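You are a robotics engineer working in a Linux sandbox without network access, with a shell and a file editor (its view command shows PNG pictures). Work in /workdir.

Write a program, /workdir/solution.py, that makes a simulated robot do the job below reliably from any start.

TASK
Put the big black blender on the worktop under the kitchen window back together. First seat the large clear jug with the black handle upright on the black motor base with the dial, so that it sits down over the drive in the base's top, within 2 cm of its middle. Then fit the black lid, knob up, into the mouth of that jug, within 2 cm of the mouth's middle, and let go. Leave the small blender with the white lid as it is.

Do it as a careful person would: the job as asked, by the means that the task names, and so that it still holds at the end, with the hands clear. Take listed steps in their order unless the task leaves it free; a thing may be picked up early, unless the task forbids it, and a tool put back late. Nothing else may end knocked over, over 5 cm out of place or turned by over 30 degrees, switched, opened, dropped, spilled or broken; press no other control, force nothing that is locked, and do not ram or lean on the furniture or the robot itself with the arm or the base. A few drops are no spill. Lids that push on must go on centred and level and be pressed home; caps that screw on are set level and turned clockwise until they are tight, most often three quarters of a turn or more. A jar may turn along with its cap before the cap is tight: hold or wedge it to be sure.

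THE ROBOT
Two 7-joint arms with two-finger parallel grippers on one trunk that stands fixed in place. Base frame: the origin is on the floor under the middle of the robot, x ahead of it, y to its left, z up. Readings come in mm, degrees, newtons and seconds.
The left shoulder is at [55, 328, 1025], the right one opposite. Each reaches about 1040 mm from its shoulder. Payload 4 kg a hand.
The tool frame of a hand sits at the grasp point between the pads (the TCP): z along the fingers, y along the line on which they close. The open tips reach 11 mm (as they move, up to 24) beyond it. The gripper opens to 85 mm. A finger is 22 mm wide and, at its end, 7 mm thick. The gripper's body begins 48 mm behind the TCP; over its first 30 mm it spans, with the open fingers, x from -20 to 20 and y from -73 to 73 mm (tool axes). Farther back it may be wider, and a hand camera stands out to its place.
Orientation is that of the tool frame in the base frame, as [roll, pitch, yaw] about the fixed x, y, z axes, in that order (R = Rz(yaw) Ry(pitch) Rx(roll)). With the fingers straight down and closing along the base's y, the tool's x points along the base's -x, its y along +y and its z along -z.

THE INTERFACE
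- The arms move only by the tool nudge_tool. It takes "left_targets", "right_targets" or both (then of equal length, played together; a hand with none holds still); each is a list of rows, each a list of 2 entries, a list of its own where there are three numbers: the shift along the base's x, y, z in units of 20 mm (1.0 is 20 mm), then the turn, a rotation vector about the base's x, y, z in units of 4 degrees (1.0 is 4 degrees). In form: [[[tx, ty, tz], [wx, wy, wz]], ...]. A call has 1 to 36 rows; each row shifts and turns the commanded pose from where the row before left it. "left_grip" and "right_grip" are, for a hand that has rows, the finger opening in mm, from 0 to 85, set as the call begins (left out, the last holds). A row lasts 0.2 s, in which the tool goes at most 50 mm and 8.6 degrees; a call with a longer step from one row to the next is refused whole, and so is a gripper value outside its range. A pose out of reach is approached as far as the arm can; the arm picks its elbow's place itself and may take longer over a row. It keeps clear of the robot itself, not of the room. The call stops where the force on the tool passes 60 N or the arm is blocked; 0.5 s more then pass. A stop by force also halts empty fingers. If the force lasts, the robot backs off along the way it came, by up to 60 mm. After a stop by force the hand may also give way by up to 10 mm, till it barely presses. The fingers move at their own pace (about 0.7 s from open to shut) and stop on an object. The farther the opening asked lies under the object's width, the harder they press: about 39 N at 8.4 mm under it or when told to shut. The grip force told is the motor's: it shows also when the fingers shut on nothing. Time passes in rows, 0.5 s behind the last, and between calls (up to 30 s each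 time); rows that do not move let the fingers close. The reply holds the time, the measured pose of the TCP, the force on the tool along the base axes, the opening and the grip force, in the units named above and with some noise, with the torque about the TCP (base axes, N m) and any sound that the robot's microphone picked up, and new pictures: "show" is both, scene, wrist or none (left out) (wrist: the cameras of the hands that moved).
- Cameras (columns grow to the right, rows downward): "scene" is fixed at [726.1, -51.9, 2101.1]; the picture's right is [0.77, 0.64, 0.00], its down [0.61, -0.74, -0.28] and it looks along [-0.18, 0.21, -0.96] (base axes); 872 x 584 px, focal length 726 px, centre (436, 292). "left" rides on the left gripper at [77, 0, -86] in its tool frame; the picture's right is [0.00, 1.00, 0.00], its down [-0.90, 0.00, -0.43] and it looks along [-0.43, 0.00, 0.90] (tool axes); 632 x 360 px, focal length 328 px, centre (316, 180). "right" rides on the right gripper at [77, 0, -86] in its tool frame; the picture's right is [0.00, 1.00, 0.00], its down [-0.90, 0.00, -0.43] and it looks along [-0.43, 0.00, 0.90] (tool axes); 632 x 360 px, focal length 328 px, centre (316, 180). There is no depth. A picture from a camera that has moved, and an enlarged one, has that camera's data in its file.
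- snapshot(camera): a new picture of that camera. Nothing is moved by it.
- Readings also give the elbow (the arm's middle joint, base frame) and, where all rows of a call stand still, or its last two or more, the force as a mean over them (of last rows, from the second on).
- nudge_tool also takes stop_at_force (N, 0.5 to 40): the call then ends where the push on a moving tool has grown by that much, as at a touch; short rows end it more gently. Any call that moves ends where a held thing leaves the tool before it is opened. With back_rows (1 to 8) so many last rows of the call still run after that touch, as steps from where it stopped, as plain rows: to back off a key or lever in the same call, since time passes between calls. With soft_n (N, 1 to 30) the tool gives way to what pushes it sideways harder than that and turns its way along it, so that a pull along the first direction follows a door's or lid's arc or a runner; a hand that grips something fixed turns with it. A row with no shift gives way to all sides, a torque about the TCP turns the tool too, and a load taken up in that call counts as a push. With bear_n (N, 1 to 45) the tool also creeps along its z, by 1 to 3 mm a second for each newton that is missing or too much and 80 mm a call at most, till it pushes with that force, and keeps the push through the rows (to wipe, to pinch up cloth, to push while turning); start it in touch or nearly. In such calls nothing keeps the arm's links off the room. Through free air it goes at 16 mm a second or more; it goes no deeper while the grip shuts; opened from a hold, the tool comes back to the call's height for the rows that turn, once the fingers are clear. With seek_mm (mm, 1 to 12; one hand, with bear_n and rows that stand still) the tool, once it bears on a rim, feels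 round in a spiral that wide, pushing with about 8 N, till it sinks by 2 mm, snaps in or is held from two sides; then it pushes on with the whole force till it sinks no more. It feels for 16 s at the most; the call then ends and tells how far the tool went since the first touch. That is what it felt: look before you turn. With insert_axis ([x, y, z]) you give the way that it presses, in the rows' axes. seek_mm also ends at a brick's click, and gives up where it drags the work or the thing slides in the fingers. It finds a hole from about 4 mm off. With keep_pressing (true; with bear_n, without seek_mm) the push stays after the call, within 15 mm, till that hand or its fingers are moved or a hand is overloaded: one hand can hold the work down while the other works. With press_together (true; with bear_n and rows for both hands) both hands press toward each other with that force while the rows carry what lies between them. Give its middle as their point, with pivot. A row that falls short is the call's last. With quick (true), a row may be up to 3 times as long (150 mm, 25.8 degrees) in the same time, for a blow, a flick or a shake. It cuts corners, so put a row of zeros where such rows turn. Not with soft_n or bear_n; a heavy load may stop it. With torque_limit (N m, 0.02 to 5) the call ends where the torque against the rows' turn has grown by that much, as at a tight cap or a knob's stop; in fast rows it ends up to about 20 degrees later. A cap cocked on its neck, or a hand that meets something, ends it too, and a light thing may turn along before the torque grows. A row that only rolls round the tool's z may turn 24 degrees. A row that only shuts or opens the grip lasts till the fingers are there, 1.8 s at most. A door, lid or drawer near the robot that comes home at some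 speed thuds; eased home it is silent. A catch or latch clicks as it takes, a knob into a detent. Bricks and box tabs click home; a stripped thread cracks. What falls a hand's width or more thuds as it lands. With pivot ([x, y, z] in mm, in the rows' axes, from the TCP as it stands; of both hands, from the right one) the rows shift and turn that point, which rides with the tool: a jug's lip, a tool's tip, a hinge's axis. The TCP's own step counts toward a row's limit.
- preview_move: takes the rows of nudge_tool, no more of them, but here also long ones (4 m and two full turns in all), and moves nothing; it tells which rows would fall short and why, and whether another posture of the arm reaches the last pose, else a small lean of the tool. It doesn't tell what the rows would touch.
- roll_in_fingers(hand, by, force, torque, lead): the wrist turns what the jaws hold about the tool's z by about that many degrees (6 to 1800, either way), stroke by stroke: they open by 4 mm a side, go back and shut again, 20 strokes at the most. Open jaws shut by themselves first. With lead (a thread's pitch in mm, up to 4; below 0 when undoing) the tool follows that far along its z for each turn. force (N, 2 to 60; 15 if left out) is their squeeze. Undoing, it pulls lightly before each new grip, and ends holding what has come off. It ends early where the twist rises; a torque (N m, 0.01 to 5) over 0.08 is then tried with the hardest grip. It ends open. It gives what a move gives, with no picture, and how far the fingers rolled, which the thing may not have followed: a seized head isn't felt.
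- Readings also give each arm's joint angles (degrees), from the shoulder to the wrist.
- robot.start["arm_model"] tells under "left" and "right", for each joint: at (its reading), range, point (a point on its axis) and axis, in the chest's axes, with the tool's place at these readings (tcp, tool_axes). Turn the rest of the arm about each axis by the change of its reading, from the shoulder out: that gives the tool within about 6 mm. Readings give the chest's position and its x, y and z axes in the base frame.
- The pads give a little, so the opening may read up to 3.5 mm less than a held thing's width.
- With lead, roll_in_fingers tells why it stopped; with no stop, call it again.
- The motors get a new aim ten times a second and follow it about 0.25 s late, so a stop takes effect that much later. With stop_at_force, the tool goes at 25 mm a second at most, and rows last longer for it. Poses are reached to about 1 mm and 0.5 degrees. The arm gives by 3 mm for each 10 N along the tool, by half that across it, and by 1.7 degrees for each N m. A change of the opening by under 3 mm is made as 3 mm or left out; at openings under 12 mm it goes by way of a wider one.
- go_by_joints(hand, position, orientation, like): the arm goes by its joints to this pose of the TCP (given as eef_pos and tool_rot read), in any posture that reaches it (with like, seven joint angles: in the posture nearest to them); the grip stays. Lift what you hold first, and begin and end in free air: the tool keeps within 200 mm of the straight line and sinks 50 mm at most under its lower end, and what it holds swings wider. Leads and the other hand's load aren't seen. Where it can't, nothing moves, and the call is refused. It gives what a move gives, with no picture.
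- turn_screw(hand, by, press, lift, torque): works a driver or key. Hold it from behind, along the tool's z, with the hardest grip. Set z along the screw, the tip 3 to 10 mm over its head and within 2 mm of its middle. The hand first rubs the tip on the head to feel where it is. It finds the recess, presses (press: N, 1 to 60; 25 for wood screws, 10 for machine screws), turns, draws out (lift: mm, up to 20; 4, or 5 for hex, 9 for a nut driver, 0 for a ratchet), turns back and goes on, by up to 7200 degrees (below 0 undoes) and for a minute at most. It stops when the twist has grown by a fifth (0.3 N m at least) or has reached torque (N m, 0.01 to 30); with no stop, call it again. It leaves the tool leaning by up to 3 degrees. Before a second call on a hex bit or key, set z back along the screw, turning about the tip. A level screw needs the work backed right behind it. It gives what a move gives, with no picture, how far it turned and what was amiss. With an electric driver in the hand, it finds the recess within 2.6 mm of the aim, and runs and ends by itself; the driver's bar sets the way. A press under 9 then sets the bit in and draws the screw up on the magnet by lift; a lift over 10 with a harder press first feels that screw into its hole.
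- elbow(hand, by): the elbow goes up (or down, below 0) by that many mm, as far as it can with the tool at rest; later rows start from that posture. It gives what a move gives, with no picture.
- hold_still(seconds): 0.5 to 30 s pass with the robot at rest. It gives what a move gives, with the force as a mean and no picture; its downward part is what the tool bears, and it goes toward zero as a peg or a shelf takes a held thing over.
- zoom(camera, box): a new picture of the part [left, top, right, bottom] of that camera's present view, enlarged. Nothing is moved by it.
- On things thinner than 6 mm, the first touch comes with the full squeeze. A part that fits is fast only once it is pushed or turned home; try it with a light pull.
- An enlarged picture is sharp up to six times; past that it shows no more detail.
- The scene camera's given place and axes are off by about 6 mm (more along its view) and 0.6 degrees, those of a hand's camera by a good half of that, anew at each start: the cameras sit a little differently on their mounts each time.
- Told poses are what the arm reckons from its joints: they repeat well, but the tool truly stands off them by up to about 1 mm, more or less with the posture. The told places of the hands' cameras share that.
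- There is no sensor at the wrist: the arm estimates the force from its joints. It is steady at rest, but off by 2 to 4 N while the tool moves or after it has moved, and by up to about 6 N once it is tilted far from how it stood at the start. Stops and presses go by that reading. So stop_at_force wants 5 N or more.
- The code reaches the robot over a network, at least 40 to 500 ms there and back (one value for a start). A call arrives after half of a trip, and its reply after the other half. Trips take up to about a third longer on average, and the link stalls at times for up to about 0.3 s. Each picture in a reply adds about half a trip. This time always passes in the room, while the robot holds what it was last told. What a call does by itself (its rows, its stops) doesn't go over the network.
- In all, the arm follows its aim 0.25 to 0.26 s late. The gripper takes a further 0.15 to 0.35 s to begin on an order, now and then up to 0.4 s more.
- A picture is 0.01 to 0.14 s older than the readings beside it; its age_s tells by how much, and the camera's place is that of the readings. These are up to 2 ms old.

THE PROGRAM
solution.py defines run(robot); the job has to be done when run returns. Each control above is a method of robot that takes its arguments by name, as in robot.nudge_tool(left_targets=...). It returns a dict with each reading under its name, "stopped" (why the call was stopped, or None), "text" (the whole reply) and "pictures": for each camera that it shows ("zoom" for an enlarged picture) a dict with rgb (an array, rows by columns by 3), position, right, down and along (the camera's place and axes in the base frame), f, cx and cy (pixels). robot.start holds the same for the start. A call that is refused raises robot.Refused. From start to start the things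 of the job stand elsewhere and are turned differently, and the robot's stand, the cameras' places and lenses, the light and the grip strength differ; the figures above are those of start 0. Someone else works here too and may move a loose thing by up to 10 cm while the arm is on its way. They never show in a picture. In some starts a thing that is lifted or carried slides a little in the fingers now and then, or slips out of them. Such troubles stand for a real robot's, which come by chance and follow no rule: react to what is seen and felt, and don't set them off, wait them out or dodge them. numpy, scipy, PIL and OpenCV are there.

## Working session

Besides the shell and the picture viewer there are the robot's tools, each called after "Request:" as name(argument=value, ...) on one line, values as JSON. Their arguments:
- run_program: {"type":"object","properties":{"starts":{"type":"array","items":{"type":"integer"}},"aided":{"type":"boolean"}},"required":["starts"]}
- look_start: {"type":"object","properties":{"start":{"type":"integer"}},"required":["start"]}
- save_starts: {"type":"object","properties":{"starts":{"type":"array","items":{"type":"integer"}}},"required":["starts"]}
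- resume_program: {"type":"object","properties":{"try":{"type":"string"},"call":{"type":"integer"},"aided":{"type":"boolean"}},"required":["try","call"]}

Start 0 reads:
clock: 0.0
left_eef_pos: [373.8, 334.9, 1129.6]
left_tool_rot: [-180.0, 0.1, 180.0]
left_force: [0.0, 0.0, 0.0]
left_wrist_torque: [0.0, 0.0, 0.0]
left_grip_width: 85.1
left_gripper_force: 0.0
left_joint angles: [-108.1, -18.7, -79.4, 89.8, -18.4, 93.6, -151.9]
left_elbow: [94.0, 192.9, 1421.3]
right_eef_pos: [372.9, -335.7, 1128.9]
right_tool_rot: [-179.9, -0.1, 179.9]
right_force: [0.0, 0.0, 0.0]
right_wrist_torque: [0.0, 0.0, 0.0]
right_grip_width: 85.1
right_gripper_force: 0.0
right_joint angles: [-70.4, 25.2, -101.7, 89.9, 24.8, 95.2, 149.7]
right_elbow: [105.9, -498.1, 1408.0]
chest position: [0.1, -0.2, 1025.0]
chest axes: [[1.0, 0.0, 0.0], [0.0, 1.0, 0.0], [0.0, 0.0, 1.0]]
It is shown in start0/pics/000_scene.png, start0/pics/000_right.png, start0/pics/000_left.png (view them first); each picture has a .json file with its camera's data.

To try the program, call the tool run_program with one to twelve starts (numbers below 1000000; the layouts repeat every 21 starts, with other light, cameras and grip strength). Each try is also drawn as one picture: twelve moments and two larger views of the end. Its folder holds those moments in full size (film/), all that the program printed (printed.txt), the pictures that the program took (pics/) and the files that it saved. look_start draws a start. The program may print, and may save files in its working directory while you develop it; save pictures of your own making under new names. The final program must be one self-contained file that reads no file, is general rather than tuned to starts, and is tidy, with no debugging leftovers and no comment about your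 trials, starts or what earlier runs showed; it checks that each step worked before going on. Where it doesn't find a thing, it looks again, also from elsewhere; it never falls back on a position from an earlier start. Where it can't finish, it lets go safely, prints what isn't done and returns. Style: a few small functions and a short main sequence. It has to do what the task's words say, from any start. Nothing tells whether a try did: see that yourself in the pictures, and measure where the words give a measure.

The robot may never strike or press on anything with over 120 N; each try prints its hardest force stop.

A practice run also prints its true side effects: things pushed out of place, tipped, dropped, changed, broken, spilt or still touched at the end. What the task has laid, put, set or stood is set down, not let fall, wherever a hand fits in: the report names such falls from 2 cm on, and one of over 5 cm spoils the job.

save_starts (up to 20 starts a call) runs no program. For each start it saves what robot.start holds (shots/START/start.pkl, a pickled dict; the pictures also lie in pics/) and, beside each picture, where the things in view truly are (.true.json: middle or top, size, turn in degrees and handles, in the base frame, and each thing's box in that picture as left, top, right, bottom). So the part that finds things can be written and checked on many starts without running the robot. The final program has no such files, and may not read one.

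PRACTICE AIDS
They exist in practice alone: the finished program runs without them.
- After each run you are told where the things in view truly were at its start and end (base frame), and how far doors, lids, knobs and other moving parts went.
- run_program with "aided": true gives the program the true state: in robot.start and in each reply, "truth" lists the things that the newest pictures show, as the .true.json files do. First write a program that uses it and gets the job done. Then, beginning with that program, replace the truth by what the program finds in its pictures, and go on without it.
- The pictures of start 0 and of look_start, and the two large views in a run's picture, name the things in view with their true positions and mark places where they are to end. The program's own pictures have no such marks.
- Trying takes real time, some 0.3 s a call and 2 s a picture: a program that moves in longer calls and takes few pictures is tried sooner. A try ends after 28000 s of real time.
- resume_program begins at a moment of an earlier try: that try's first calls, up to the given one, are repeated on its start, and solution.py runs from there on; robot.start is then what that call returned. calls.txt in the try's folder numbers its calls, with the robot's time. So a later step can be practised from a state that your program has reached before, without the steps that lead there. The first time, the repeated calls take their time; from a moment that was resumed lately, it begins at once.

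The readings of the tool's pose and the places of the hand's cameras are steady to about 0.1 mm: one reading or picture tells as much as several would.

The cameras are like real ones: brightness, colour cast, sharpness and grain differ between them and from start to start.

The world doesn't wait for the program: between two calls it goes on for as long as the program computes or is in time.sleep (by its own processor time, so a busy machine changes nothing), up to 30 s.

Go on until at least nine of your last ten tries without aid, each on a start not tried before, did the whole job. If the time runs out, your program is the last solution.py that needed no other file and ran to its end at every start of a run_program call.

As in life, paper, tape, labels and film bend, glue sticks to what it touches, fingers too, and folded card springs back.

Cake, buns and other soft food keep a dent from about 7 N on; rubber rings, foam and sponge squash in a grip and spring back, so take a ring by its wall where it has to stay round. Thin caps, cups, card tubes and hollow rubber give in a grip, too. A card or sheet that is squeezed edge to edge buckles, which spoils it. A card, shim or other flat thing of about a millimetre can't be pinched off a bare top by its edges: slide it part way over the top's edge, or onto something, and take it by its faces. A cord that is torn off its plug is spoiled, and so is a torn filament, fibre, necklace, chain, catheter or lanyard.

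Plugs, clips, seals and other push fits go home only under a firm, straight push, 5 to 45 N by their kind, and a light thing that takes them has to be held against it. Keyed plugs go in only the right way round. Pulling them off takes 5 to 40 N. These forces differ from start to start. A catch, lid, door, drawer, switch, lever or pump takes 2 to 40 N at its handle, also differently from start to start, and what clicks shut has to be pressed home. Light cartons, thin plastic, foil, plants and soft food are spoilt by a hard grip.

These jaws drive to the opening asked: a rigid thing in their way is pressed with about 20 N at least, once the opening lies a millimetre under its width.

```bash
cd /workdir; ls -laR . | head -50; cat start0/pics/*.json
```

```text
.:
total 16
drwxr-xr-x  4 agent agent 4096 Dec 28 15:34 .
drwxr-xr-x 22 root  root  4096 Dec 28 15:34 ..
drwxr-xr-x  2 agent agent 4096 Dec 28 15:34 pics
drwxr-xr-x  3 agent agent 4096 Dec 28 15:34 start0

./pics:
total 8
drwxr-xr-x 2 agent agent 4096 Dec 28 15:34 .
drwxr-xr-x 4 agent agent 4096 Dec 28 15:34 ..

./start0:
total 12
drwxr-xr-x 3 agent agent 4096 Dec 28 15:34 .
drwxr-xr-x 4 agent agent 4096 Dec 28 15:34 ..
drwxr-xr-x 2 agent agent 4096 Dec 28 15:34 pics

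./start0/pics:
total 1612
drwxr-xr-x 2 agent agent   4096 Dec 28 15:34 .
drwxr-xr-x 3 agent agent   4096 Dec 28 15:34 ..
-rw-r--r-- 1 agent agent    191 Jan  1  1970 000_left.json
-rw-r--r-- 1 agent agent 313564 Jan  1  1970 000_left.png
-rw-r--r-- 1 agent agent    195 Jan  1  1970 000_right.json
-rw-r--r-- 1 agent agent 391110 Jan  1  1970 000_right.png
-rw-r--r-- 1 agent agent    193 Jan  1  1970 000_scene.json
-rw-r--r-- 1 agent agent 919057 Jan  1  1970 000_scene.png
{"position": [296.7, 335.3, 1215.6], "right": [0.0016, 1.0, 0.0], "down": [0.9024, -0.0015, 0.4308], "along": [0.4308, -0.0006, -0.9024], "f": 327.5, "cx": 316.0, "cy": 180.0, "age_s": 0.027}{"position": [296.9, -335.4, 1216.0], "right": [0.0026, 1.0, -0.0009], "down": [0.9037, -0.002, 0.4282], "along": [0.4282, -0.0019, -0.9037], "f": 327.5, "cx": 316.0, "cy": 180.0, "age_s": 0.041}{"position": [726.1, -51.9, 2101.1], "right": [0.7692, 0.639, 0.0], "down": [0.614, -0.7391, -0.2771], "along": [-0.1771, 0.2131, -0.9608], "f": 726.2, "cx": 436.0, "cy": 292.0, "age_s": 0.071}
```

View /workdir/start0/pics/000_scene.png

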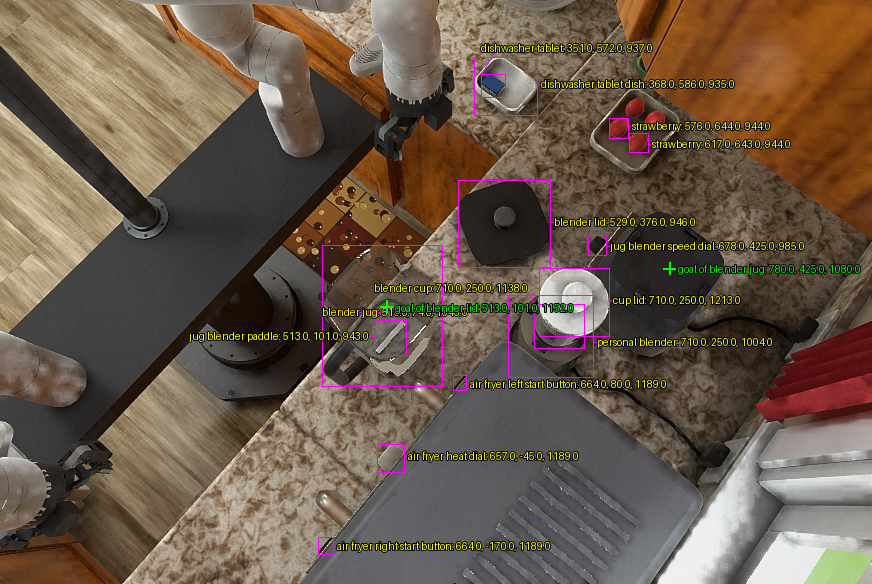

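View /workdir/start0/pics/000_right.png

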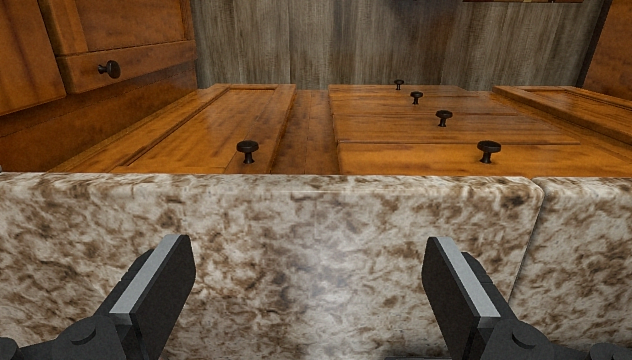

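View /workdir/start0/pics/000_left.png

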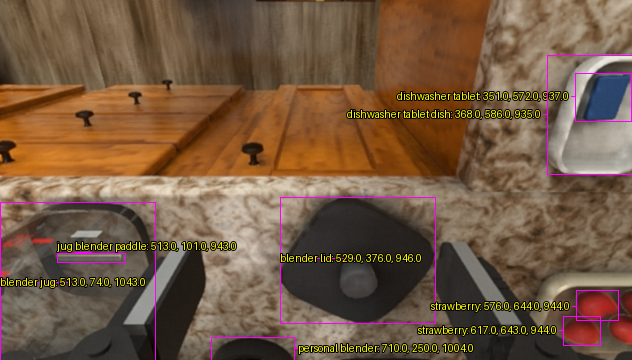

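Request:
save_starts(starts=[0,1,2,3,4,5,6,7,8,9,10,11,12,13,14,15,16,17,18,19])

```text
shots/0: start.pkl, pics/000_scene.true.json, pics/000_right.true.json, pics/000_left.true.json
shots/1: start.pkl, pics/000_scene.true.json, pics/000_right.true.json, pics/000_left.true.json
shots/2: start.pkl, pics/000_scene.true.json, pics/000_right.true.json, pics/000_left.true.json
shots/3: start.pkl, pics/000_scene.true.json, pics/000_right.true.json, pics/000_left.true.json
shots/4: start.pkl, pics/000_scene.true.json, pics/000_right.true.json, pics/000_left.true.json
shots/5: start.pkl, pics/000_scene.true.json, pics/000_right.true.json, pics/000_left.true.json
shots/6: start.pkl, pics/000_scene.true.json, pics/000_right.true.json, pics/000_left.true.json
shots/7: start.pkl, pics/000_scene.true.json, pics/000_right.true.json, pics/000_left.true.json
shots/8: start.pkl, pics/000_scene.true.json, pics/000_right.true.json, pics/000_left.true.json
shots/9: start.pkl, pics/000_scene.true.json, pics/000_right.true.json, pics/000_left.true.json
shots/10: start.pkl, pics/000_scene.true.json, pics/000_right.true.json, pics/000_left.true.json
shots/11: start.pkl, pics/000_scene.true.json, pics/000_right.true.json, pics/000_left.true.json
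shots/12: start.pkl, pics/000_scene.true.json, pics/000_right.true.json, pics/000_left.true.json
shots/13: start.pkl, pics/000_scene.true.json, pics/000_right.true.json, pics/000_left.true.json
shots/14: start.pkl, pics/000_scene.true.json, pics/000_right.true.json, pics/000_left.true.json
shots/15: start.pkl, pics/000_scene.true.json, pics/000_right.true.json, pics/000_left.true.json
shots/16: start.pkl, pics/000_scene.true.json, pics/000_right.true.json, pics/000_left.true.json
shots/17: start.pkl, pics/000_scene.true.json, pics/000_right.true.json, pics/000_left.true.json
shots/18: start.pkl, pics/000_scene.true.json, pics/000_right.true.json, pics/000_left.true.json
shots/19: start.pkl, pics/000_scene.true.json, pics/000_right.true.json, pics/000_left.true.json
```

```bash
cd /workdir; nproc; free -g; python3 -c "import sys,numpy,scipy,cv2,PIL;print(sys.version,numpy.__version__,scipy.__version__,cv2.__version__)"; pip list 2>/dev/null
```

```text
2
               total        used        free      shared  buff/cache   available
Mem:               3           0           3           0           0           3
Swap:              0           0           0
3.13.15 (main, Aug  5 2026, 12:25:43) [GCC 15.3.0] 2.3.5 1.16.1 4.12.0
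```

Request:
save_starts(starts=[20,21,22,23,24,25,26,27,28,29,30,31,32,33,34,35,36,37,38,39])

```text
shots/20: start.pkl, pics/000_scene.true.json, pics/000_right.true.json, pics/000_left.true.json
shots/21: start.pkl, pics/000_scene.true.json, pics/000_right.true.json, pics/000_left.true.json
shots/22: start.pkl, pics/000_scene.true.json, pics/000_right.true.json, pics/000_left.true.json
shots/23: start.pkl, pics/000_scene.true.json, pics/000_right.true.json, pics/000_left.true.json
shots/24: start.pkl, pics/000_scene.true.json, pics/000_right.true.json, pics/000_left.true.json
shots/25: start.pkl, pics/000_scene.true.json, pics/000_right.true.json, pics/000_left.true.json
shots/26: start.pkl, pics/000_scene.true.json, pics/000_right.true.json, pics/000_left.true.json
shots/27: start.pkl, pics/000_scene.true.json, pics/000_right.true.json, pics/000_left.true.json
shots/28: start.pkl, pics/000_scene.true.json, pics/000_right.true.json, pics/000_left.true.json
shots/29: start.pkl, pics/000_scene.true.json, pics/000_right.true.json, pics/000_left.true.json
shots/30: start.pkl, pics/000_scene.true.json, pics/000_right.true.json, pics/000_left.true.json
shots/31: start.pkl, pics/000_scene.true.json, pics/000_right.true.json, pics/000_left.true.json
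shots/32: start.pkl, pics/000_scene.true.json, pics/000_right.true.json, pics/000_left.true.json
shots/33: start.pkl, pics/000_scene.true.json, pics/000_right.true.json, pics/000_left.true.json
shots/34: start.pkl, pics/000_scene.true.json, pics/000_right.true.json, pics/000_left.true.json
shots/35: start.pkl, pics/000_scene.true.json, pics/000_right.true.json, pics/000_left.true.json
shots/36: start.pkl, pics/000_scene.true.json, pics/000_right.true.json, pics/000_left.true.json
shots/37: start.pkl, pics/000_scene.true.json, pics/000_right.true.json, pics/000_left.true.json
shots/38: start.pkl, pics/000_scene.true.json, pics/000_right.true.json, pics/000_left.true.json
shots/39: start.pkl, pics/000_scene.true.json, pics/000_right.true.json, pics/000_left.true.json
```

```bash
cd /workdir; ls -R shots/0; cat shots/0/pics/000_scene.true.json; echo; python3 -c "
import pickle,numpy as np
s=pickle.load(open('shots/0/start.pkl','rb'))
for k,v in s.items():
    if k=='pictures':
        for c,p in v.items(): print(c,{a:(b if a!='rgb' else b.shape) for a,b in p.items()})
    else: print(k,repr(v))
"
```

```text
shots/0:
pics
start.pkl

shots/0/pics:
000_left.json
000_left.png
000_left.true.json
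000_right.json
000_right.png
000_right.true.json
000_scene.json
000_scene.png
000_scene.true.json
{"time_s": 0.0, "things": [{"name": "blender jug", "centre": [513.0, 74.0, 1043.0], "size": [191.0, 136.0, 235.0], "yaw": -90.0, "tilt": 0, "foot_top_z": [925.0, 1160.0], "handles": [[513.0, -7.0, 1066.0]], "box": [322, 245, 442, 386]}, {"name": "jug blender base", "top": [780.0, 425.0, 1080.0], "size": [118.0, 118.0], "yaw": -90.0}, {"name": "blender lid", "centre": [529.0, 376.0, 946.0], "size": [140.0, 140.0, 42.0], "yaw": -122.0, "tilt": 0, "foot_top_z": [925.0, 967.0], "handles": [[529.0, 376.0, 957.0]], "box": [458, 180, 550, 267]}, {"name": "jug blender jug mouth", "top": [513.0, 101.0, 1152.0], "size": [12.0, 12.0], "yaw": -90.0}, {"name": "dishwasher tablet", "centre": [351.0, 572.0, 937.0], "size": [36.0, 26.0, 16.0], "yaw": 1.0, "tilt": 0, "foot_top_z": [929.0, 945.0], "box": [481, 74, 505, 97]}, {"name": "dishwasher tablet dish", "centre": [368.0, 586.0, 935.0], "size": [100.0, 80.0, 20.0], "yaw": 0.0, "tilt": 0, "foot_top_z": [925.0, 945.0], "box": [474, 57, 537, 115]}, {"name": "jug blender paddle", "centre": [513.0, 101.0, 943.0], "moves": "turns", "axis": [0.0, 0.0, 1.0], "pivot": [513.0, 101.0, 942.0], "now": 0.0, "shut_open": [0.0, 360.0], "box": [375, 320, 406, 355]}, {"name": "air fryer right start button", "centre": [664.0, -170.0, 1189.0], "handles": [[662.0, -170.0, 1189.0]], "moves": "slides", "axis": [1.0, 0.0, 0.0], "now": -0.0, "shut_open": [0.0, 2.0], "box": [318, 537, 333, 554]}, {"name": "blender cup", "centre": [710.0, 250.0, 1138.0], "size": [84.0, 84.0, 125.0], "yaw": -90.0, "tilt": 0, "foot_top_z": [1075.0, 1200.0], "box": [534, 304, 584, 348]}, {"name": "jug blender speed dial", "centre": [678.0, 425.0, 985.0], "handles": [[676.0, 425.0, 985.0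]], "moves": "turns", "axis": [1.0, 0.0, 0.0], "pivot": [688.0, 425.0, 985.0], "now": 0.0, "shut_open": [0.0, 120.0], "box": [588, 235, 606, 255]}, {"name": "cup lid", "centre": [710.0, 250.0, 1213.0], "size": [88.0, 88.0, 42.0], "yaw": -90.0, "tilt": 0, "foot_top_z": [1192.0, 1234.0], "handles": [[710.0, 250.0, 1224.0]], "box": [539, 268, 609, 336]}, {"name": "personal blender", "centre": [710.0, 250.0, 1004.0], "size": [116.0, 116.0, 158.0], "yaw": -90.0, "tilt": 0, "foot_top_z": [925.0, 1083.0], "box": [508, 295, 593, 377]}, {"name": "air fryer left start button", "centre": [664.0, 80.0, 1189.0], "handles": [[662.0, 80.0, 1189.0]], "moves": "slides", "axis": [1.0, 0.0, 0.0], "now": -0.0, "shut_open": [0.0, 2.0], "box": [453, 375, 466, 390]}, {"name": "air fryer heat dial", "centre": [657.0, -45.0, 1189.0], "handles": [[655.0, -45.0, 1189.0]], "moves": "turns", "axis": [1.0, 0.0, 0.0], "pivot": [667.0, -45.0, 1189.0], "now": 0.0, "shut_open": [0.0, 210.0], "box": [377, 444, 404, 472]}, {"name": "strawberry", "centre": [576.0, 644.0, 944.0], "size": [40.0, 31.0, 30.0], "yaw": -88.0, "tilt": 0, "foot_top_z": [929.0, 959.0], "box": [609, 118, 628, 138]}, {"name": "strawberry", "centre": [617.0, 643.0, 944.0], "size": [40.0, 31.0, 30.0], "yaw": -93.0, "tilt": 0, "foot_top_z": [929.0, 959.0], "box": [629, 133, 648, 152]}]}
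stopped None
text 'clock: 0.0\nleft_eef_pos: [373.8, 334.9, 1129.6]\nleft_tool_rot: [-180.0, 0.1, 180.0]\nleft_force: [0.0, 0.0, 0.0]\nleft_wrist_torque: [0.0, 0.0, 0.0]\nleft_grip_width: 85.1\nleft_gripper_force: 0.0\nleft_joint angles: [-108.1, -18.7, -79.4, 89.8, -18.4, 93.6, -151.9]\nleft_elbow: [94.0, 192.9, 1421.3]\nright_eef_pos: [372.9, -335.7, 1128.9]\nright_tool_rot: [-179.9, -0.1, 179.9]\nright_force: [0.0, 0.0, 0.0]\nright_wrist_torque: [0.0, 0.0, 0.0]\nright_grip_width: 85.1\nright_gripper_force: 0.0\nright_joint angles: [-70.4, 25.2, -101.7, 89.9, 24.8, 95.2, 149.7]\nright_elbow: [105.9, -498.1, 1408.0]\nchest position: [0.1, -0.2, 1025.0]\nchest axes: [[1.0, 0.0, 0.0], [0.0, 1.0, 0.0], [0.0, 0.0, 1.0]]'
clock 0.0
left_eef_pos [373.8, 334.9, 1129.6]
left_tool_rot [-180.0, 0.1, 180.0]
left_force [0.0, 0.0, 0.0]
left_wrist_torque [0.0, 0.0, 0.0]
left_grip_width 85.1
left_gripper_force 0.0
left_joint angles [-108.1, -18.7, -79.4, 89.8, -18.4, 93.6, -151.9]
left_elbow [94.0, 192.9, 1421.3]
right_eef_pos [372.9, -335.7, 1128.9]
right_tool_rot [-179.9, -0.1, 179.9]
right_force [0.0, 0.0, 0.0]
right_wrist_torque [0.0, 0.0, 0.0]
right_grip_width 85.1
right_gripper_force 0.0
right_joint angles [-70.4, 25.2, -101.7, 89.9, 24.8, 95.2, 149.7]
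right_elbow [105.9, -498.1, 1408.0]
chest position [0.1, -0.2, 1025.0]
chest axes [[1.0, 0.0, 0.0], [0.0, 1.0, 0.0], [0.0, 0.0, 1.0]]
scene {'position': array([ 726.1,  -51.9, 2101.1]), 'right': array([0.7692, 0.639 , 0.    ]), 'down': array([ 0.614 , -0.7391, -0.2771]), 'along': array([-0.1771,  0.2131, -0.9608]), 'f': 726.2, 'cx': 436.0, 'cy': 292.0, 'age_s': 0.071, 'rgb': (584, 872, 3)}
right {'position': array([ 296.9, -335.4, 1216. ]), 'right': array([ 2.6e-03,  1.0e+00, -9.0e-04]), 'down': array([ 0.9037, -0.002 ,  0.4282]), 'along': array([ 0.4282, -0.0019, -0.9037]), 'f': 327.5, 'cx': 316.0, 'cy': 180.0, 'age_s': 0.041, 'rgb': (360, 632, 3)}
left {'position': array([ 296.7,  335.3, 1215.6]), 'right': array([0.0016, 1.    , 0.    ]), 'down': array([ 0.9024, -0.0015,  0.4308]), 'along': array([ 4.308e-01, -6.000e-04, -9.024e-01]), 'f': 327.5, 'cx': 316.0, 'cy': 180.0, 'age_s': 0.027, 'rgb': (360, 632, 3)}
arm_model {'left': {'at': [-108.09, -18.67, -79.4, 89.76, -18.43, 93.57, -151.94], 'range': [[-175.0, 175.0], [-126.0, 126.0], [-175.0, 175.0], [2.0, 145.0], [-175.0, 175.0], [-117.0, 117.0], [-175.0, 175.0]], 'point': [[60.0, 330.0, -128.4], [54.9, 328.3, 0.0], [69.7, 262.3, 199.3], [93.6, 193.0, 396.6], [280.1, 285.6, 407.7], [373.5, 335.2, 414.3], [373.7, 334.9, 246.9]], 'axis': [[0.0, 0.0, -1.0], [-0.9506, -0.3104, 0.0], [0.0994, -0.3044, 0.9474], [-0.464, 0.8281, 0.3147], [0.8807, 0.4696, 0.0628], [-0.4704, 0.8824, -0.0009], [0.0009, -0.0005, -1.0]], 'slides': [False, False, False, False, False, False, False], 'tcp': [373.9, 334.9, 104.8], 'tool_axes': [[-1.0, 0.0, -0.0009], [0.0, 1.0, -0.0005], [0.0009, -0.0005, -1.0]]}, 'right': {'at': [-70.35, 25.24, -101.69, 89.9, 24.8, 95.18, 149.74], 'range': [[-175.0, 175.0], [-126.0, 126.0], [-175.0, 175.0], [2.0, 145.0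], [-175.0, 175.0], [-117.0, 117.0], [-175.0, 175.0]], 'point': [[60.0, -330.0, -128.4], [54.9, -331.8, 0.0], [79.1, -418.4, 190.3], [106.1, -498.0, 383.3], [282.5, -388.7, 404.2], [373.6, -335.4, 413.6], [373.1, -335.5, 246.1]], 'axis': [[0.0, 0.0, 1.0], [0.9418, 0.3362, 0.0], [-0.1433, 0.4015, -0.9046], [-0.4886, 0.7661, 0.4175], [-0.8609, -0.5012, -0.0879], [-0.5031, 0.8642, -0.0003], [0.0019, 0.0015, 1.0]], 'slides': [False, False, False, False, False, False, False], 'tcp': [372.9, -335.7, 104.1], 'tool_axes': [[-1.0, 0.001, 0.0019], [0.001, 1.0, -0.0015], [-0.0019, -0.0015, -1.0]]}}
```

```bash
cd /workdir; cat > tab.py <<'E'
import json,pickle,numpy as np,sys
for s in range(40):
    T={}
    for c in ['scene','left','right']:
        for t in json.load(open(f'shots/{s}/pics/000_{c}.true.json'))['things']:
            T.setdefault(t['name'],t)
    st=pickle.load(open(f'shots/{s}/start.pkl','rb'))
    def g(n,k):
        return T[n][k] if n in T else None
    print(s,'jug',g('jug blender jug mouth','top'),g('blender jug','yaw'),g('blender jug','size'),'| base',g('jug blender base','top'),g('jug blender base','yaw'),'| lid',g('blender lid','centre'),g('blender lid','yaw'),g('blender lid','size'),'| pb',g('personal blender','centre'))
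    p=st['pictures']['scene']
    print('     cam',p['position'],p['along'],p['f'],st['pictures']['left']['f'],st['left_eef_pos'],st['right_eef_pos'],st['chest position'])
E
python3 tab.py
```

```text
0 jug [513.0, 101.0, 1152.0] -90.0 [191.0, 136.0, 235.0] | base [780.0, 425.0, 1080.0] -90.0 | lid [529.0, 376.0, 946.0] -122.0 [140.0, 140.0, 42.0] | pb [710.0, 250.0, 1004.0]
     cam [ 726.1  -51.9 2101.1] [-0.1771  0.2131 -0.9608] 726.2 327.5 [373.8, 334.9, 1129.6] [372.9, -335.7, 1128.9] [0.1, -0.2, 1025.0]
1 jug [564.0, 275.0, 1152.0] -90.0 [191.0, 136.0, 235.0] | base [780.0, 475.0, 1080.0] -90.0 | lid [591.0, 467.0, 946.0] -6.0 [140.0, 140.0, 42.0] | pb [710.0, 300.0, 1004.0]
     cam [ 808.    93.9 2118.7] [-0.2873  0.0878 -0.9538] 672.9 327.5 [373.8, 334.7, 1129.3] [373.7, -335.4, 1129.3] [0.1, -0.2, 1024.6]
2 jug [436.0, 298.0, 1152.0] -90.0 [191.0, 136.0, 235.0] | base [680.0, 425.0, 1080.0] -90.0 | lid [450.0, 488.0, 946.0] 89.0 [140.0, 140.0, 42.0] | pb [610.0, 250.0, 1004.0]
     cam [ 673.4   13.4 2131.8] [-0.2146  0.3001 -0.9295] 802.3 327.5 [354.5, 442.9, 1129.4] [373.8, -335.5, 1129.5] [-0.1, 0.2, 1024.8]
3 jug [507.0, 98.0, 1152.0] -90.0 [191.0, 136.0, 235.0] | base [780.0, 425.0, 1080.0] -90.0 | lid [506.0, 408.0, 946.0] -89.0 [140.0, 140.0, 42.0] | pb [710.0, 250.0, 1004.0]
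     cam [ 689.9   67.3 2116.6] [-0.2144  0.126  -0.9686] 669.5 327.5 [373.7, 335.0, 1129.4] [372.7, -335.1, 1129.7] [0.0, -0.0, 1024.9]
4 jug [544.0, 20.0, 1152.0] -90.0 [191.0, 136.0, 235.0] | base [830.0, 425.0, 1080.0] -90.0 | lid [584.0, 303.0, 946.0] 13.0 [140.0, 140.0, 42.0] | pb [760.0, 250.0, 1004.0]
     cam [ 637.   260.1 2111.7] [-0.0587 -0.0736 -0.9956] 481.7 327.5 [373.7, 335.6, 1129.0] [373.6, -334.9, 1129.4] [0.1, -0.1, 1024.9]
5 jug [548.0, -78.0, 1152.0] -90.0 [191.0, 136.0, 235.0] | base [830.0, 425.0, 1080.0] -90.0 | lid [566.0, 333.0, 946.0] -68.0 [140.0, 140.0, 42.0] | pb [760.0, 250.0, 1004.0]
     cam [ 794.5   18.9 2108.5] [-0.2424  0.1501 -0.9585] 662.7 327.5 [373.8, 335.2, 1129.5] [373.4, -335.2, 1129.4] [0.0, -0.0, 1024.9]
6 jug [567.0, -62.0, 1152.0] -90.0 [191.0, 136.0, 235.0] | base [830.0, 425.0, 1080.0] -90.0 | lid [566.0, 214.0, 946.0] -118.0 [140.0, 140.0, 42.0] | pb [760.0, 250.0, 1004.0]
     cam [ 714.3 -130.5 2098.1] [-0.1255  0.2713 -0.9543] 648.0 327.5 [373.5, 335.5, 1129.4] [374.0, -335.7, 1129.2] [0.1, 0.0, 1024.9]
7 jug [454.0, 159.0, 1152.0] -90.0 [191.0, 136.0, 235.0] | base [680.0, 425.0, 1080.0] -90.0 | lid [473.0, 445.0, 946.0] 68.0 [140.0, 140.0, 42.0] | pb [610.0, 250.0, 1004.0]
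     cam [ 345.3  456.9 2063.7] [ 0.1349 -0.1667 -0.9767] 733.3 327.5 [373.5, 334.8, 1129.1] [373.7, -335.2, 1129.3] [-0.1, 0.1, 1024.6]
8 jug [488.0, -47.0, 1152.0] -90.0 [191.0, 136.0, 235.0] | base [730.0, 425.0, 1080.0] -90.0 | lid [492.0, 445.0, 946.0] 118.0 [140.0, 140.0, 42.0] | pb [660.0, 250.0, 1004.0]
     cam [ 278.1  318.3 2093.3] [ 0.2044 -0.1285 -0.9704] 671.9 327.5 [374.2, 335.7, 1129.6] [373.2, -335.3, 1128.7] [0.1, 0.1, 1024.8]
9 jug [476.0, 69.0, 1152.0] -90.0 [191.0, 136.0, 235.0] | base [730.0, 475.0, 1080.0] -90.0 | lid [545.0, 466.0, 946.0] -96.0 [140.0, 140.0, 42.0] | pb [660.0, 300.0, 1004.0]
     cam [ 739.7  -47.8 2100.3] [-0.2231  0.2245 -0.9486] 712.4 327.5 [373.8, 335.1, 1129.1] [374.6, -334.9, 1129.4] [0.0, -0.1, 1024.8]
10 jug [516.0, 175.0, 1152.0] -90.0 [191.0, 136.0, 235.0] | base [730.0, 425.0, 1080.0] -90.0 | lid [508.0, 449.0, 946.0] 128.0 [140.0, 140.0, 42.0] | pb [660.0, 250.0, 1004.0]
     cam [ 458.3  -14.9 2143.7] [ 0.0552  0.3073 -0.95  ] 795.8 327.5 [373.8, 335.4, 1129.7] [373.9, -335.6, 1129.6] [0.0, -0.0, 1025.0]
11 jug [517.0, 58.0, 1152.0] -90.0 [191.0, 136.0, 235.0] | base [730.0, 525.0, 1080.0] -90.0 | lid [472.0, 504.0, 946.0] -166.0 [140.0, 140.0, 42.0] | pb [660.0, 350.0, 1004.0]
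     cam [ 778.1   46.2 2134.1] [-0.2692  0.1541 -0.9507] 663.8 327.5 [374.1, 335.1, 1129.7] [373.4, -336.1, 1129.4] [0.1, -0.1, 1024.9]
12 jug [509.0, 190.0, 1152.0] -90.0 [191.0, 136.0, 235.0] | base [780.0, 425.0, 1080.0] -90.0 | lid [536.0, 425.0, 946.0] -172.0 [140.0, 140.0, 42.0] | pb [710.0, 250.0, 1004.0]
     cam [ 547.8 -270.4 2060.9] [-0.0346  0.5602 -0.8276] 802.3 327.5 [373.8, 335.5, 1129.4] [373.1, -335.1, 1128.9] [-0.0, -0.1, 1024.7]
13 jug [546.0, 152.0, 1152.0] -90.0 [191.0, 136.0, 235.0] | base [780.0, 425.0, 1080.0] -90.0 | lid [545.0, 467.0, 946.0] -36.0 [140.0, 140.0, 42.0] | pb [710.0, 250.0, 1004.0]
     cam [ 446.9 -223.9 2092.4] [ 0.0932  0.5071 -0.8568] 802.3 327.5 [373.6, 334.8, 1129.6] [373.2, -334.7, 1128.9] [-0.1, -0.1, 1024.7]
14 jug [474.0, -76.0, 1152.0] -90.0 [191.0, 136.0, 235.0] | base [730.0, 425.0, 1080.0] -90.0 | lid [481.0, 346.0, 946.0] 51.0 [140.0, 140.0, 42.0] | pb [660.0, 250.0, 1004.0]
     cam [ 236.4  -95.1 2066.8] [ 0.339   0.1871 -0.922 ] 502.1 327.5 [499.5, 335.9, 1129.7] [373.5, -335.3, 1129.2] [0.1, -0.0, 1024.8]
15 jug [553.0, -34.0, 1152.0] -90.0 [191.0, 136.0, 235.0] | base [830.0, 425.0, 1080.0] -90.0 | lid [596.0, 420.0, 946.0] 110.0 [140.0, 140.0, 42.0] | pb [760.0, 250.0, 1004.0]
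     cam [ 784.8 -210.4 2063.2] [-0.2097  0.362  -0.9083] 754.4 327.5 [373.7, 335.2, 1129.4] [373.5, -335.3, 1129.1] [0.1, -0.0, 1024.9]
16 jug [546.0, -78.0, 1152.0] -90.0 [191.0, 136.0, 235.0] | base [780.0, 425.0, 1080.0] -90.0 | lid [605.0, 440.0, 946.0] 92.0 [140.0, 140.0, 42.0] | pb [710.0, 250.0, 1004.0]
     cam [ 711.4    9.6 2110.9] [-0.1441  0.1365 -0.9801] 681.8 327.5 [374.3, 335.2, 1129.9] [373.4, -335.3, 1129.2] [0.1, -0.1, 1024.8]
17 jug [561.0, -8.0, 1152.0] -90.0 [191.0, 136.0, 235.0] | base [830.0, 425.0, 1080.0] -90.0 | lid [597.0, 366.0, 946.0] 69.0 [140.0, 140.0, 42.0] | pb [760.0, 250.0, 1004.0]
     cam [ 752.9  -21.  2110.6] [-0.178   0.1857 -0.9663] 683.7 327.5 [373.7, 334.3, 1129.9] [373.2, -335.5, 1129.2] [-0.1, -0.1, 1024.8]
18 jug [470.0, -36.0, 1152.0] -90.0 [191.0, 136.0, 235.0] | base [730.0, 425.0, 1080.0] -90.0 | lid [500.0, 286.0, 946.0] -169.0 [140.0, 140.0, 42.0] | pb [660.0, 250.0, 1004.0]
     cam [ 728.6   70.9 2099.2] [-0.2598  0.091  -0.9614] 692.1 327.5 [374.1, 336.0, 1129.6] [373.6, -335.5, 1129.1] [-0.0, -0.0, 1024.8]
19 jug [568.0, 324.0, 1152.0] -90.0 [191.0, 136.0, 235.0] | base [780.0, 475.0, 1080.0] -90.0 | lid [563.0, 526.0, 946.0] 99.0 [140.0, 140.0, 42.0] | pb [710.0, 300.0, 1004.0]
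     cam [ 684.7  102.2 2172.7] [-0.1134  0.2482 -0.9621] 802.3 327.5 [373.7, 335.4, 1129.4] [373.8, -335.1, 1129.5] [-0.1, -0.1, 1024.8]
20 jug [474.0, 123.0, 1152.0] -90.0 [191.0, 136.0, 235.0] | base [730.0, 425.0, 1080.0] -90.0 | lid [505.0, 480.0, 946.0] 77.0 [140.0, 140.0, 42.0] | pb [660.0, 250.0, 1004.0]
     cam [ 620.9   35.1 2146.8] [-0.1228  0.198  -0.9725] 802.3 327.5 [373.9, 335.5, 1129.7] [373.4, -335.2, 1129.2] [0.1, 0.1, 1025.1]
21 jug [513.0, 101.0, 1152.0] -90.0 [191.0, 136.0, 235.0] | base [780.0, 425.0, 1080.0] -90.0 | lid [529.0, 376.0, 946.0] -122.0 [140.0, 140.0, 42.0] | pb [710.0, 250.0, 1004.0]
     cam [ 687.   -24.1 2110.9] [-0.1181  0.1744 -0.9776] 761.9 327.5 [374.4, 335.7, 1129.4] [373.4, -336.0, 1129.1] [0.2, -0.1, 1024.8]
22 jug [564.0, 275.0, 1152.0] -90.0 [191.0, 136.0, 235.0] | base [780.0, 475.0, 1080.0] -90.0 | lid [591.0, 467.0, 946.0] -6.0 [140.0, 140.0, 42.0] | pb [710.0, 300.0, 1004.0]
     cam [ 469.3  199.4 2130.4] [ 0.0628 -0.0284 -0.9976] 642.9 327.5 [373.9, 335.4, 1129.6] [374.0, -335.3, 1129.4] [0.0, 0.1, 1024.6]
23 jug [436.0, 298.0, 1152.0] -90.0 [191.0, 136.0, 235.0] | base [680.0, 425.0, 1080.0] -90.0 | lid [450.0, 488.0, 946.0] 89.0 [140.0, 140.0, 42.0] | pb [610.0, 250.0, 1004.0]
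     cam [ 721.5  -76.  2106.8] [-0.2484  0.233  -0.9402] 776.8 327.5 [354.5, 442.9, 1129.6] [374.0, -335.4, 1129.5] [0.2, -0.1, 1024.7]
24 jug [507.0, 98.0, 1152.0] -90.0 [191.0, 136.0, 235.0] | base [780.0, 425.0, 1080.0] -90.0 | lid [506.0, 408.0, 946.0] -89.0 [140.0, 140.0, 42.0] | pb [710.0, 250.0, 1004.0]
     cam [ 507.4  -61.2 2114.8] [ 0.0115  0.3313 -0.9434] 758.7 327.5 [374.0, 335.7, 1130.1] [374.0, -335.2, 1129.6] [-0.1, -0.0, 1024.6]
25 jug [544.0, 20.0, 1152.0] -90.0 [191.0, 136.0, 235.0] | base [830.0, 425.0, 1080.0] -90.0 | lid [584.0, 303.0, 946.0] 13.0 [140.0, 140.0, 42.0] | pb [760.0, 250.0, 1004.0]
     cam [ 756.6  -28.4 2111.8] [-0.186   0.196  -0.9628] 686.5 327.5 [373.9, 335.3, 1129.2] [373.8, -335.3, 1129.5] [0.0, -0.1, 1025.0]
26 jug [548.0, -78.0, 1152.0] -90.0 [191.0, 136.0, 235.0] | base [830.0, 425.0, 1080.0] -90.0 | lid [566.0, 333.0, 946.0] -68.0 [140.0, 140.0, 42.0] | pb [760.0, 250.0, 1004.0]
     cam [ 810.4 -161.1 2075.6] [-0.2283  0.3068 -0.924 ] 695.2 327.5 [498.8, 335.5, 1129.4] [373.9, -335.3, 1129.2] [-0.1, -0.3, 1024.8]
27 jug [567.0, -62.0, 1152.0] -90.0 [191.0, 136.0, 235.0] | base [830.0, 425.0, 1080.0] -90.0 | lid [566.0, 214.0, 946.0] -118.0 [140.0, 140.0, 42.0] | pb [760.0, 250.0, 1004.0]
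     cam [ 348.9  199.5 2082.9] [ 0.266  -0.0605 -0.9621] 743.0 327.5 [373.9, 335.0, 1129.3] [374.0, -335.7, 1129.0] [0.1, -0.0, 1024.6]
28 jug [454.0, 159.0, 1152.0] -90.0 [191.0, 136.0, 235.0] | base [680.0, 425.0, 1080.0] -90.0 | lid [473.0, 445.0, 946.0] 68.0 [140.0, 140.0, 42.0] | pb [610.0, 250.0, 1004.0]
     cam [ 676.2  -82.4 2107.7] [-0.1707  0.2218 -0.96  ] 760.6 327.5 [373.9, 335.5, 1129.1] [373.2, -335.5, 1129.3] [0.0, 0.0, 1024.9]
29 jug [488.0, -47.0, 1152.0] -90.0 [191.0, 136.0, 235.0] | base [730.0, 425.0, 1080.0] -90.0 | lid [492.0, 445.0, 946.0] 118.0 [140.0, 140.0, 42.0] | pb [660.0, 250.0, 1004.0]
     cam [ 653.8  -70.2 2124.9] [-0.1555  0.2225 -0.9624] 747.6 327.5 [373.5, 334.6, 1129.4] [373.7, -335.3, 1129.4] [-0.0, 0.1, 1024.7]
30 jug [476.0, 69.0, 1152.0] -90.0 [191.0, 136.0, 235.0] | base [730.0, 475.0, 1080.0] -90.0 | lid [545.0, 466.0, 946.0] -96.0 [140.0, 140.0, 42.0] | pb [660.0, 300.0, 1004.0]
     cam [ 496.1  184.5 2135.4] [ 0.0524 -0.0477 -0.9975] 646.7 327.5 [373.3, 335.4, 1129.4] [373.5, -335.2, 1129.4] [0.0, 0.1, 1024.8]
31 jug [516.0, 175.0, 1152.0] -90.0 [191.0, 136.0, 235.0] | base [730.0, 425.0, 1080.0] -90.0 | lid [508.0, 449.0, 946.0] 128.0 [140.0, 140.0, 42.0] | pb [660.0, 250.0, 1004.0]
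     cam [ 627.1   96.9 2150.5] [-0.106   0.1586 -0.9816] 802.3 327.5 [373.7, 335.5, 1129.4] [373.6, -335.9, 1129.1] [-0.0, 0.2, 1024.9]
32 jug [517.0, 58.0, 1152.0] -90.0 [191.0, 136.0, 235.0] | base [730.0, 525.0, 1080.0] -90.0 | lid [472.0, 504.0, 946.0] -166.0 [140.0, 140.0, 42.0] | pb [660.0, 350.0, 1004.0]
     cam [ 319.3  434.7 2102.5] [ 0.2109 -0.1391 -0.9676] 638.5 327.5 [372.9, 335.8, 1129.1] [373.6, -335.4, 1129.1] [-0.0, -0.1, 1024.8]
33 jug [509.0, 190.0, 1152.0] -90.0 [191.0, 136.0, 235.0] | base [780.0, 425.0, 1080.0] -90.0 | lid [536.0, 425.0, 946.0] -172.0 [140.0, 140.0, 42.0] | pb [710.0, 250.0, 1004.0]
     cam [ 800.8 -143.2 2068.4] [-0.2621  0.297  -0.9182] 721.7 327.5 [373.4, 335.4, 1129.1] [373.7, -335.6, 1129.1] [0.0, 0.1, 1024.9]
34 jug [546.0, 152.0, 1152.0] -90.0 [191.0, 136.0, 235.0] | base [780.0, 425.0, 1080.0] -90.0 | lid [545.0, 467.0, 946.0] -36.0 [140.0, 140.0, 42.0] | pb [710.0, 250.0, 1004.0]
     cam [7.0280e+02 6.0000e-01 2.1486e+03] [-0.1577  0.1618 -0.9741] 738.9 327.5 [373.9, 334.7, 1129.4] [373.2, -335.3, 1128.7] [0.0, -0.1, 1024.8]
35 jug [474.0, -76.0, 1152.0] -90.0 [191.0, 136.0, 235.0] | base [730.0, 425.0, 1080.0] -90.0 | lid [481.0, 346.0, 946.0] 51.0 [140.0, 140.0, 42.0] | pb [660.0, 250.0, 1004.0]
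     cam [ 548.5  143.  2121.3] [-0.1029  0.0226 -0.9944] 690.8 327.5 [374.2, 335.2, 1129.2] [373.3, -335.3, 1129.0] [0.1, 0.0, 1024.7]
36 jug [553.0, -34.0, 1152.0] -90.0 [191.0, 136.0, 235.0] | base [830.0, 425.0, 1080.0] -90.0 | lid [596.0, 420.0, 946.0] 110.0 [140.0, 140.0, 42.0] | pb [760.0, 250.0, 1004.0]
     cam [ 763.4   42.5 2115.9] [-0.2025  0.1217 -0.9717] 663.1 327.5 [373.3, 334.4, 1129.3] [373.8, -335.7, 1129.0] [-0.0, 0.1, 1024.8]
37 jug [546.0, -78.0, 1152.0] -90.0 [191.0, 136.0, 235.0] | base [780.0, 425.0, 1080.0] -90.0 | lid [605.0, 440.0, 946.0] 92.0 [140.0, 140.0, 42.0] | pb [710.0, 250.0, 1004.0]
     cam [ 704.8    6.3 2111.6] [-0.1365  0.1395 -0.9808] 679.4 327.5 [373.2, 335.5, 1129.3] [373.0, -335.5, 1128.7] [-0.1, 0.1, 1024.9]
38 jug [561.0, -8.0, 1152.0] -90.0 [191.0, 136.0, 235.0] | base [830.0, 425.0, 1080.0] -90.0 | lid [597.0, 366.0, 946.0] 69.0 [140.0, 140.0, 42.0] | pb [760.0, 250.0, 1004.0]
     cam [ 824.3   20.2 2099.5] [-0.2825  0.1509 -0.9473] 662.2 327.5 [374.1, 335.1, 1129.7] [374.1, -335.5, 1129.3] [-0.0, 0.1, 1024.8]
39 jug [470.0, -36.0, 1152.0] -90.0 [191.0, 136.0, 235.0] | base [730.0, 425.0, 1080.0] -90.0 | lid [500.0, 286.0, 946.0] -169.0 [140.0, 140.0, 42.0] | pb [660.0, 250.0, 1004.0]
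     cam [ 428.5  -74.9 2109.9] [ 0.0456  0.2912 -0.9556] 578.4 327.5 [373.8, 335.8, 1129.1] [374.5, -335.4, 1129.9] [-0.0, -0.1, 1024.7]
```

```bash
cd /workdir; cat > mont.py <<'E'
import pickle,numpy as np,cv2,sys
def mont(ids,name,cam='scene',cols=2,sc=1):
    ims=[]
    for s in ids:
        im=pickle.load(open(f'shots/{s}/start.pkl','rb'))['pictures'][cam]['rgb'][:,:,::-1].copy()
        cv2.putText(im,str(s),(5,25),0,0.9,(0,255,0),2)
        ims.append(cv2.resize(im,None,fx=sc,fy=sc,interpolation=cv2.INTER_AREA))
    while len(ims)%cols: ims.append(ims[0]*0)
    cv2.imwrite(name,np.vstack([np.hstack(ims[i:i+cols]) for i in range(0,len(ims),cols)]))
import os; os.makedirs('v',exist_ok=True)
for k in range(6): mont(range(4*k,4*k+4),f'v/m{k}.png')
E
python3 mont.py
```

```text
(no output)
```

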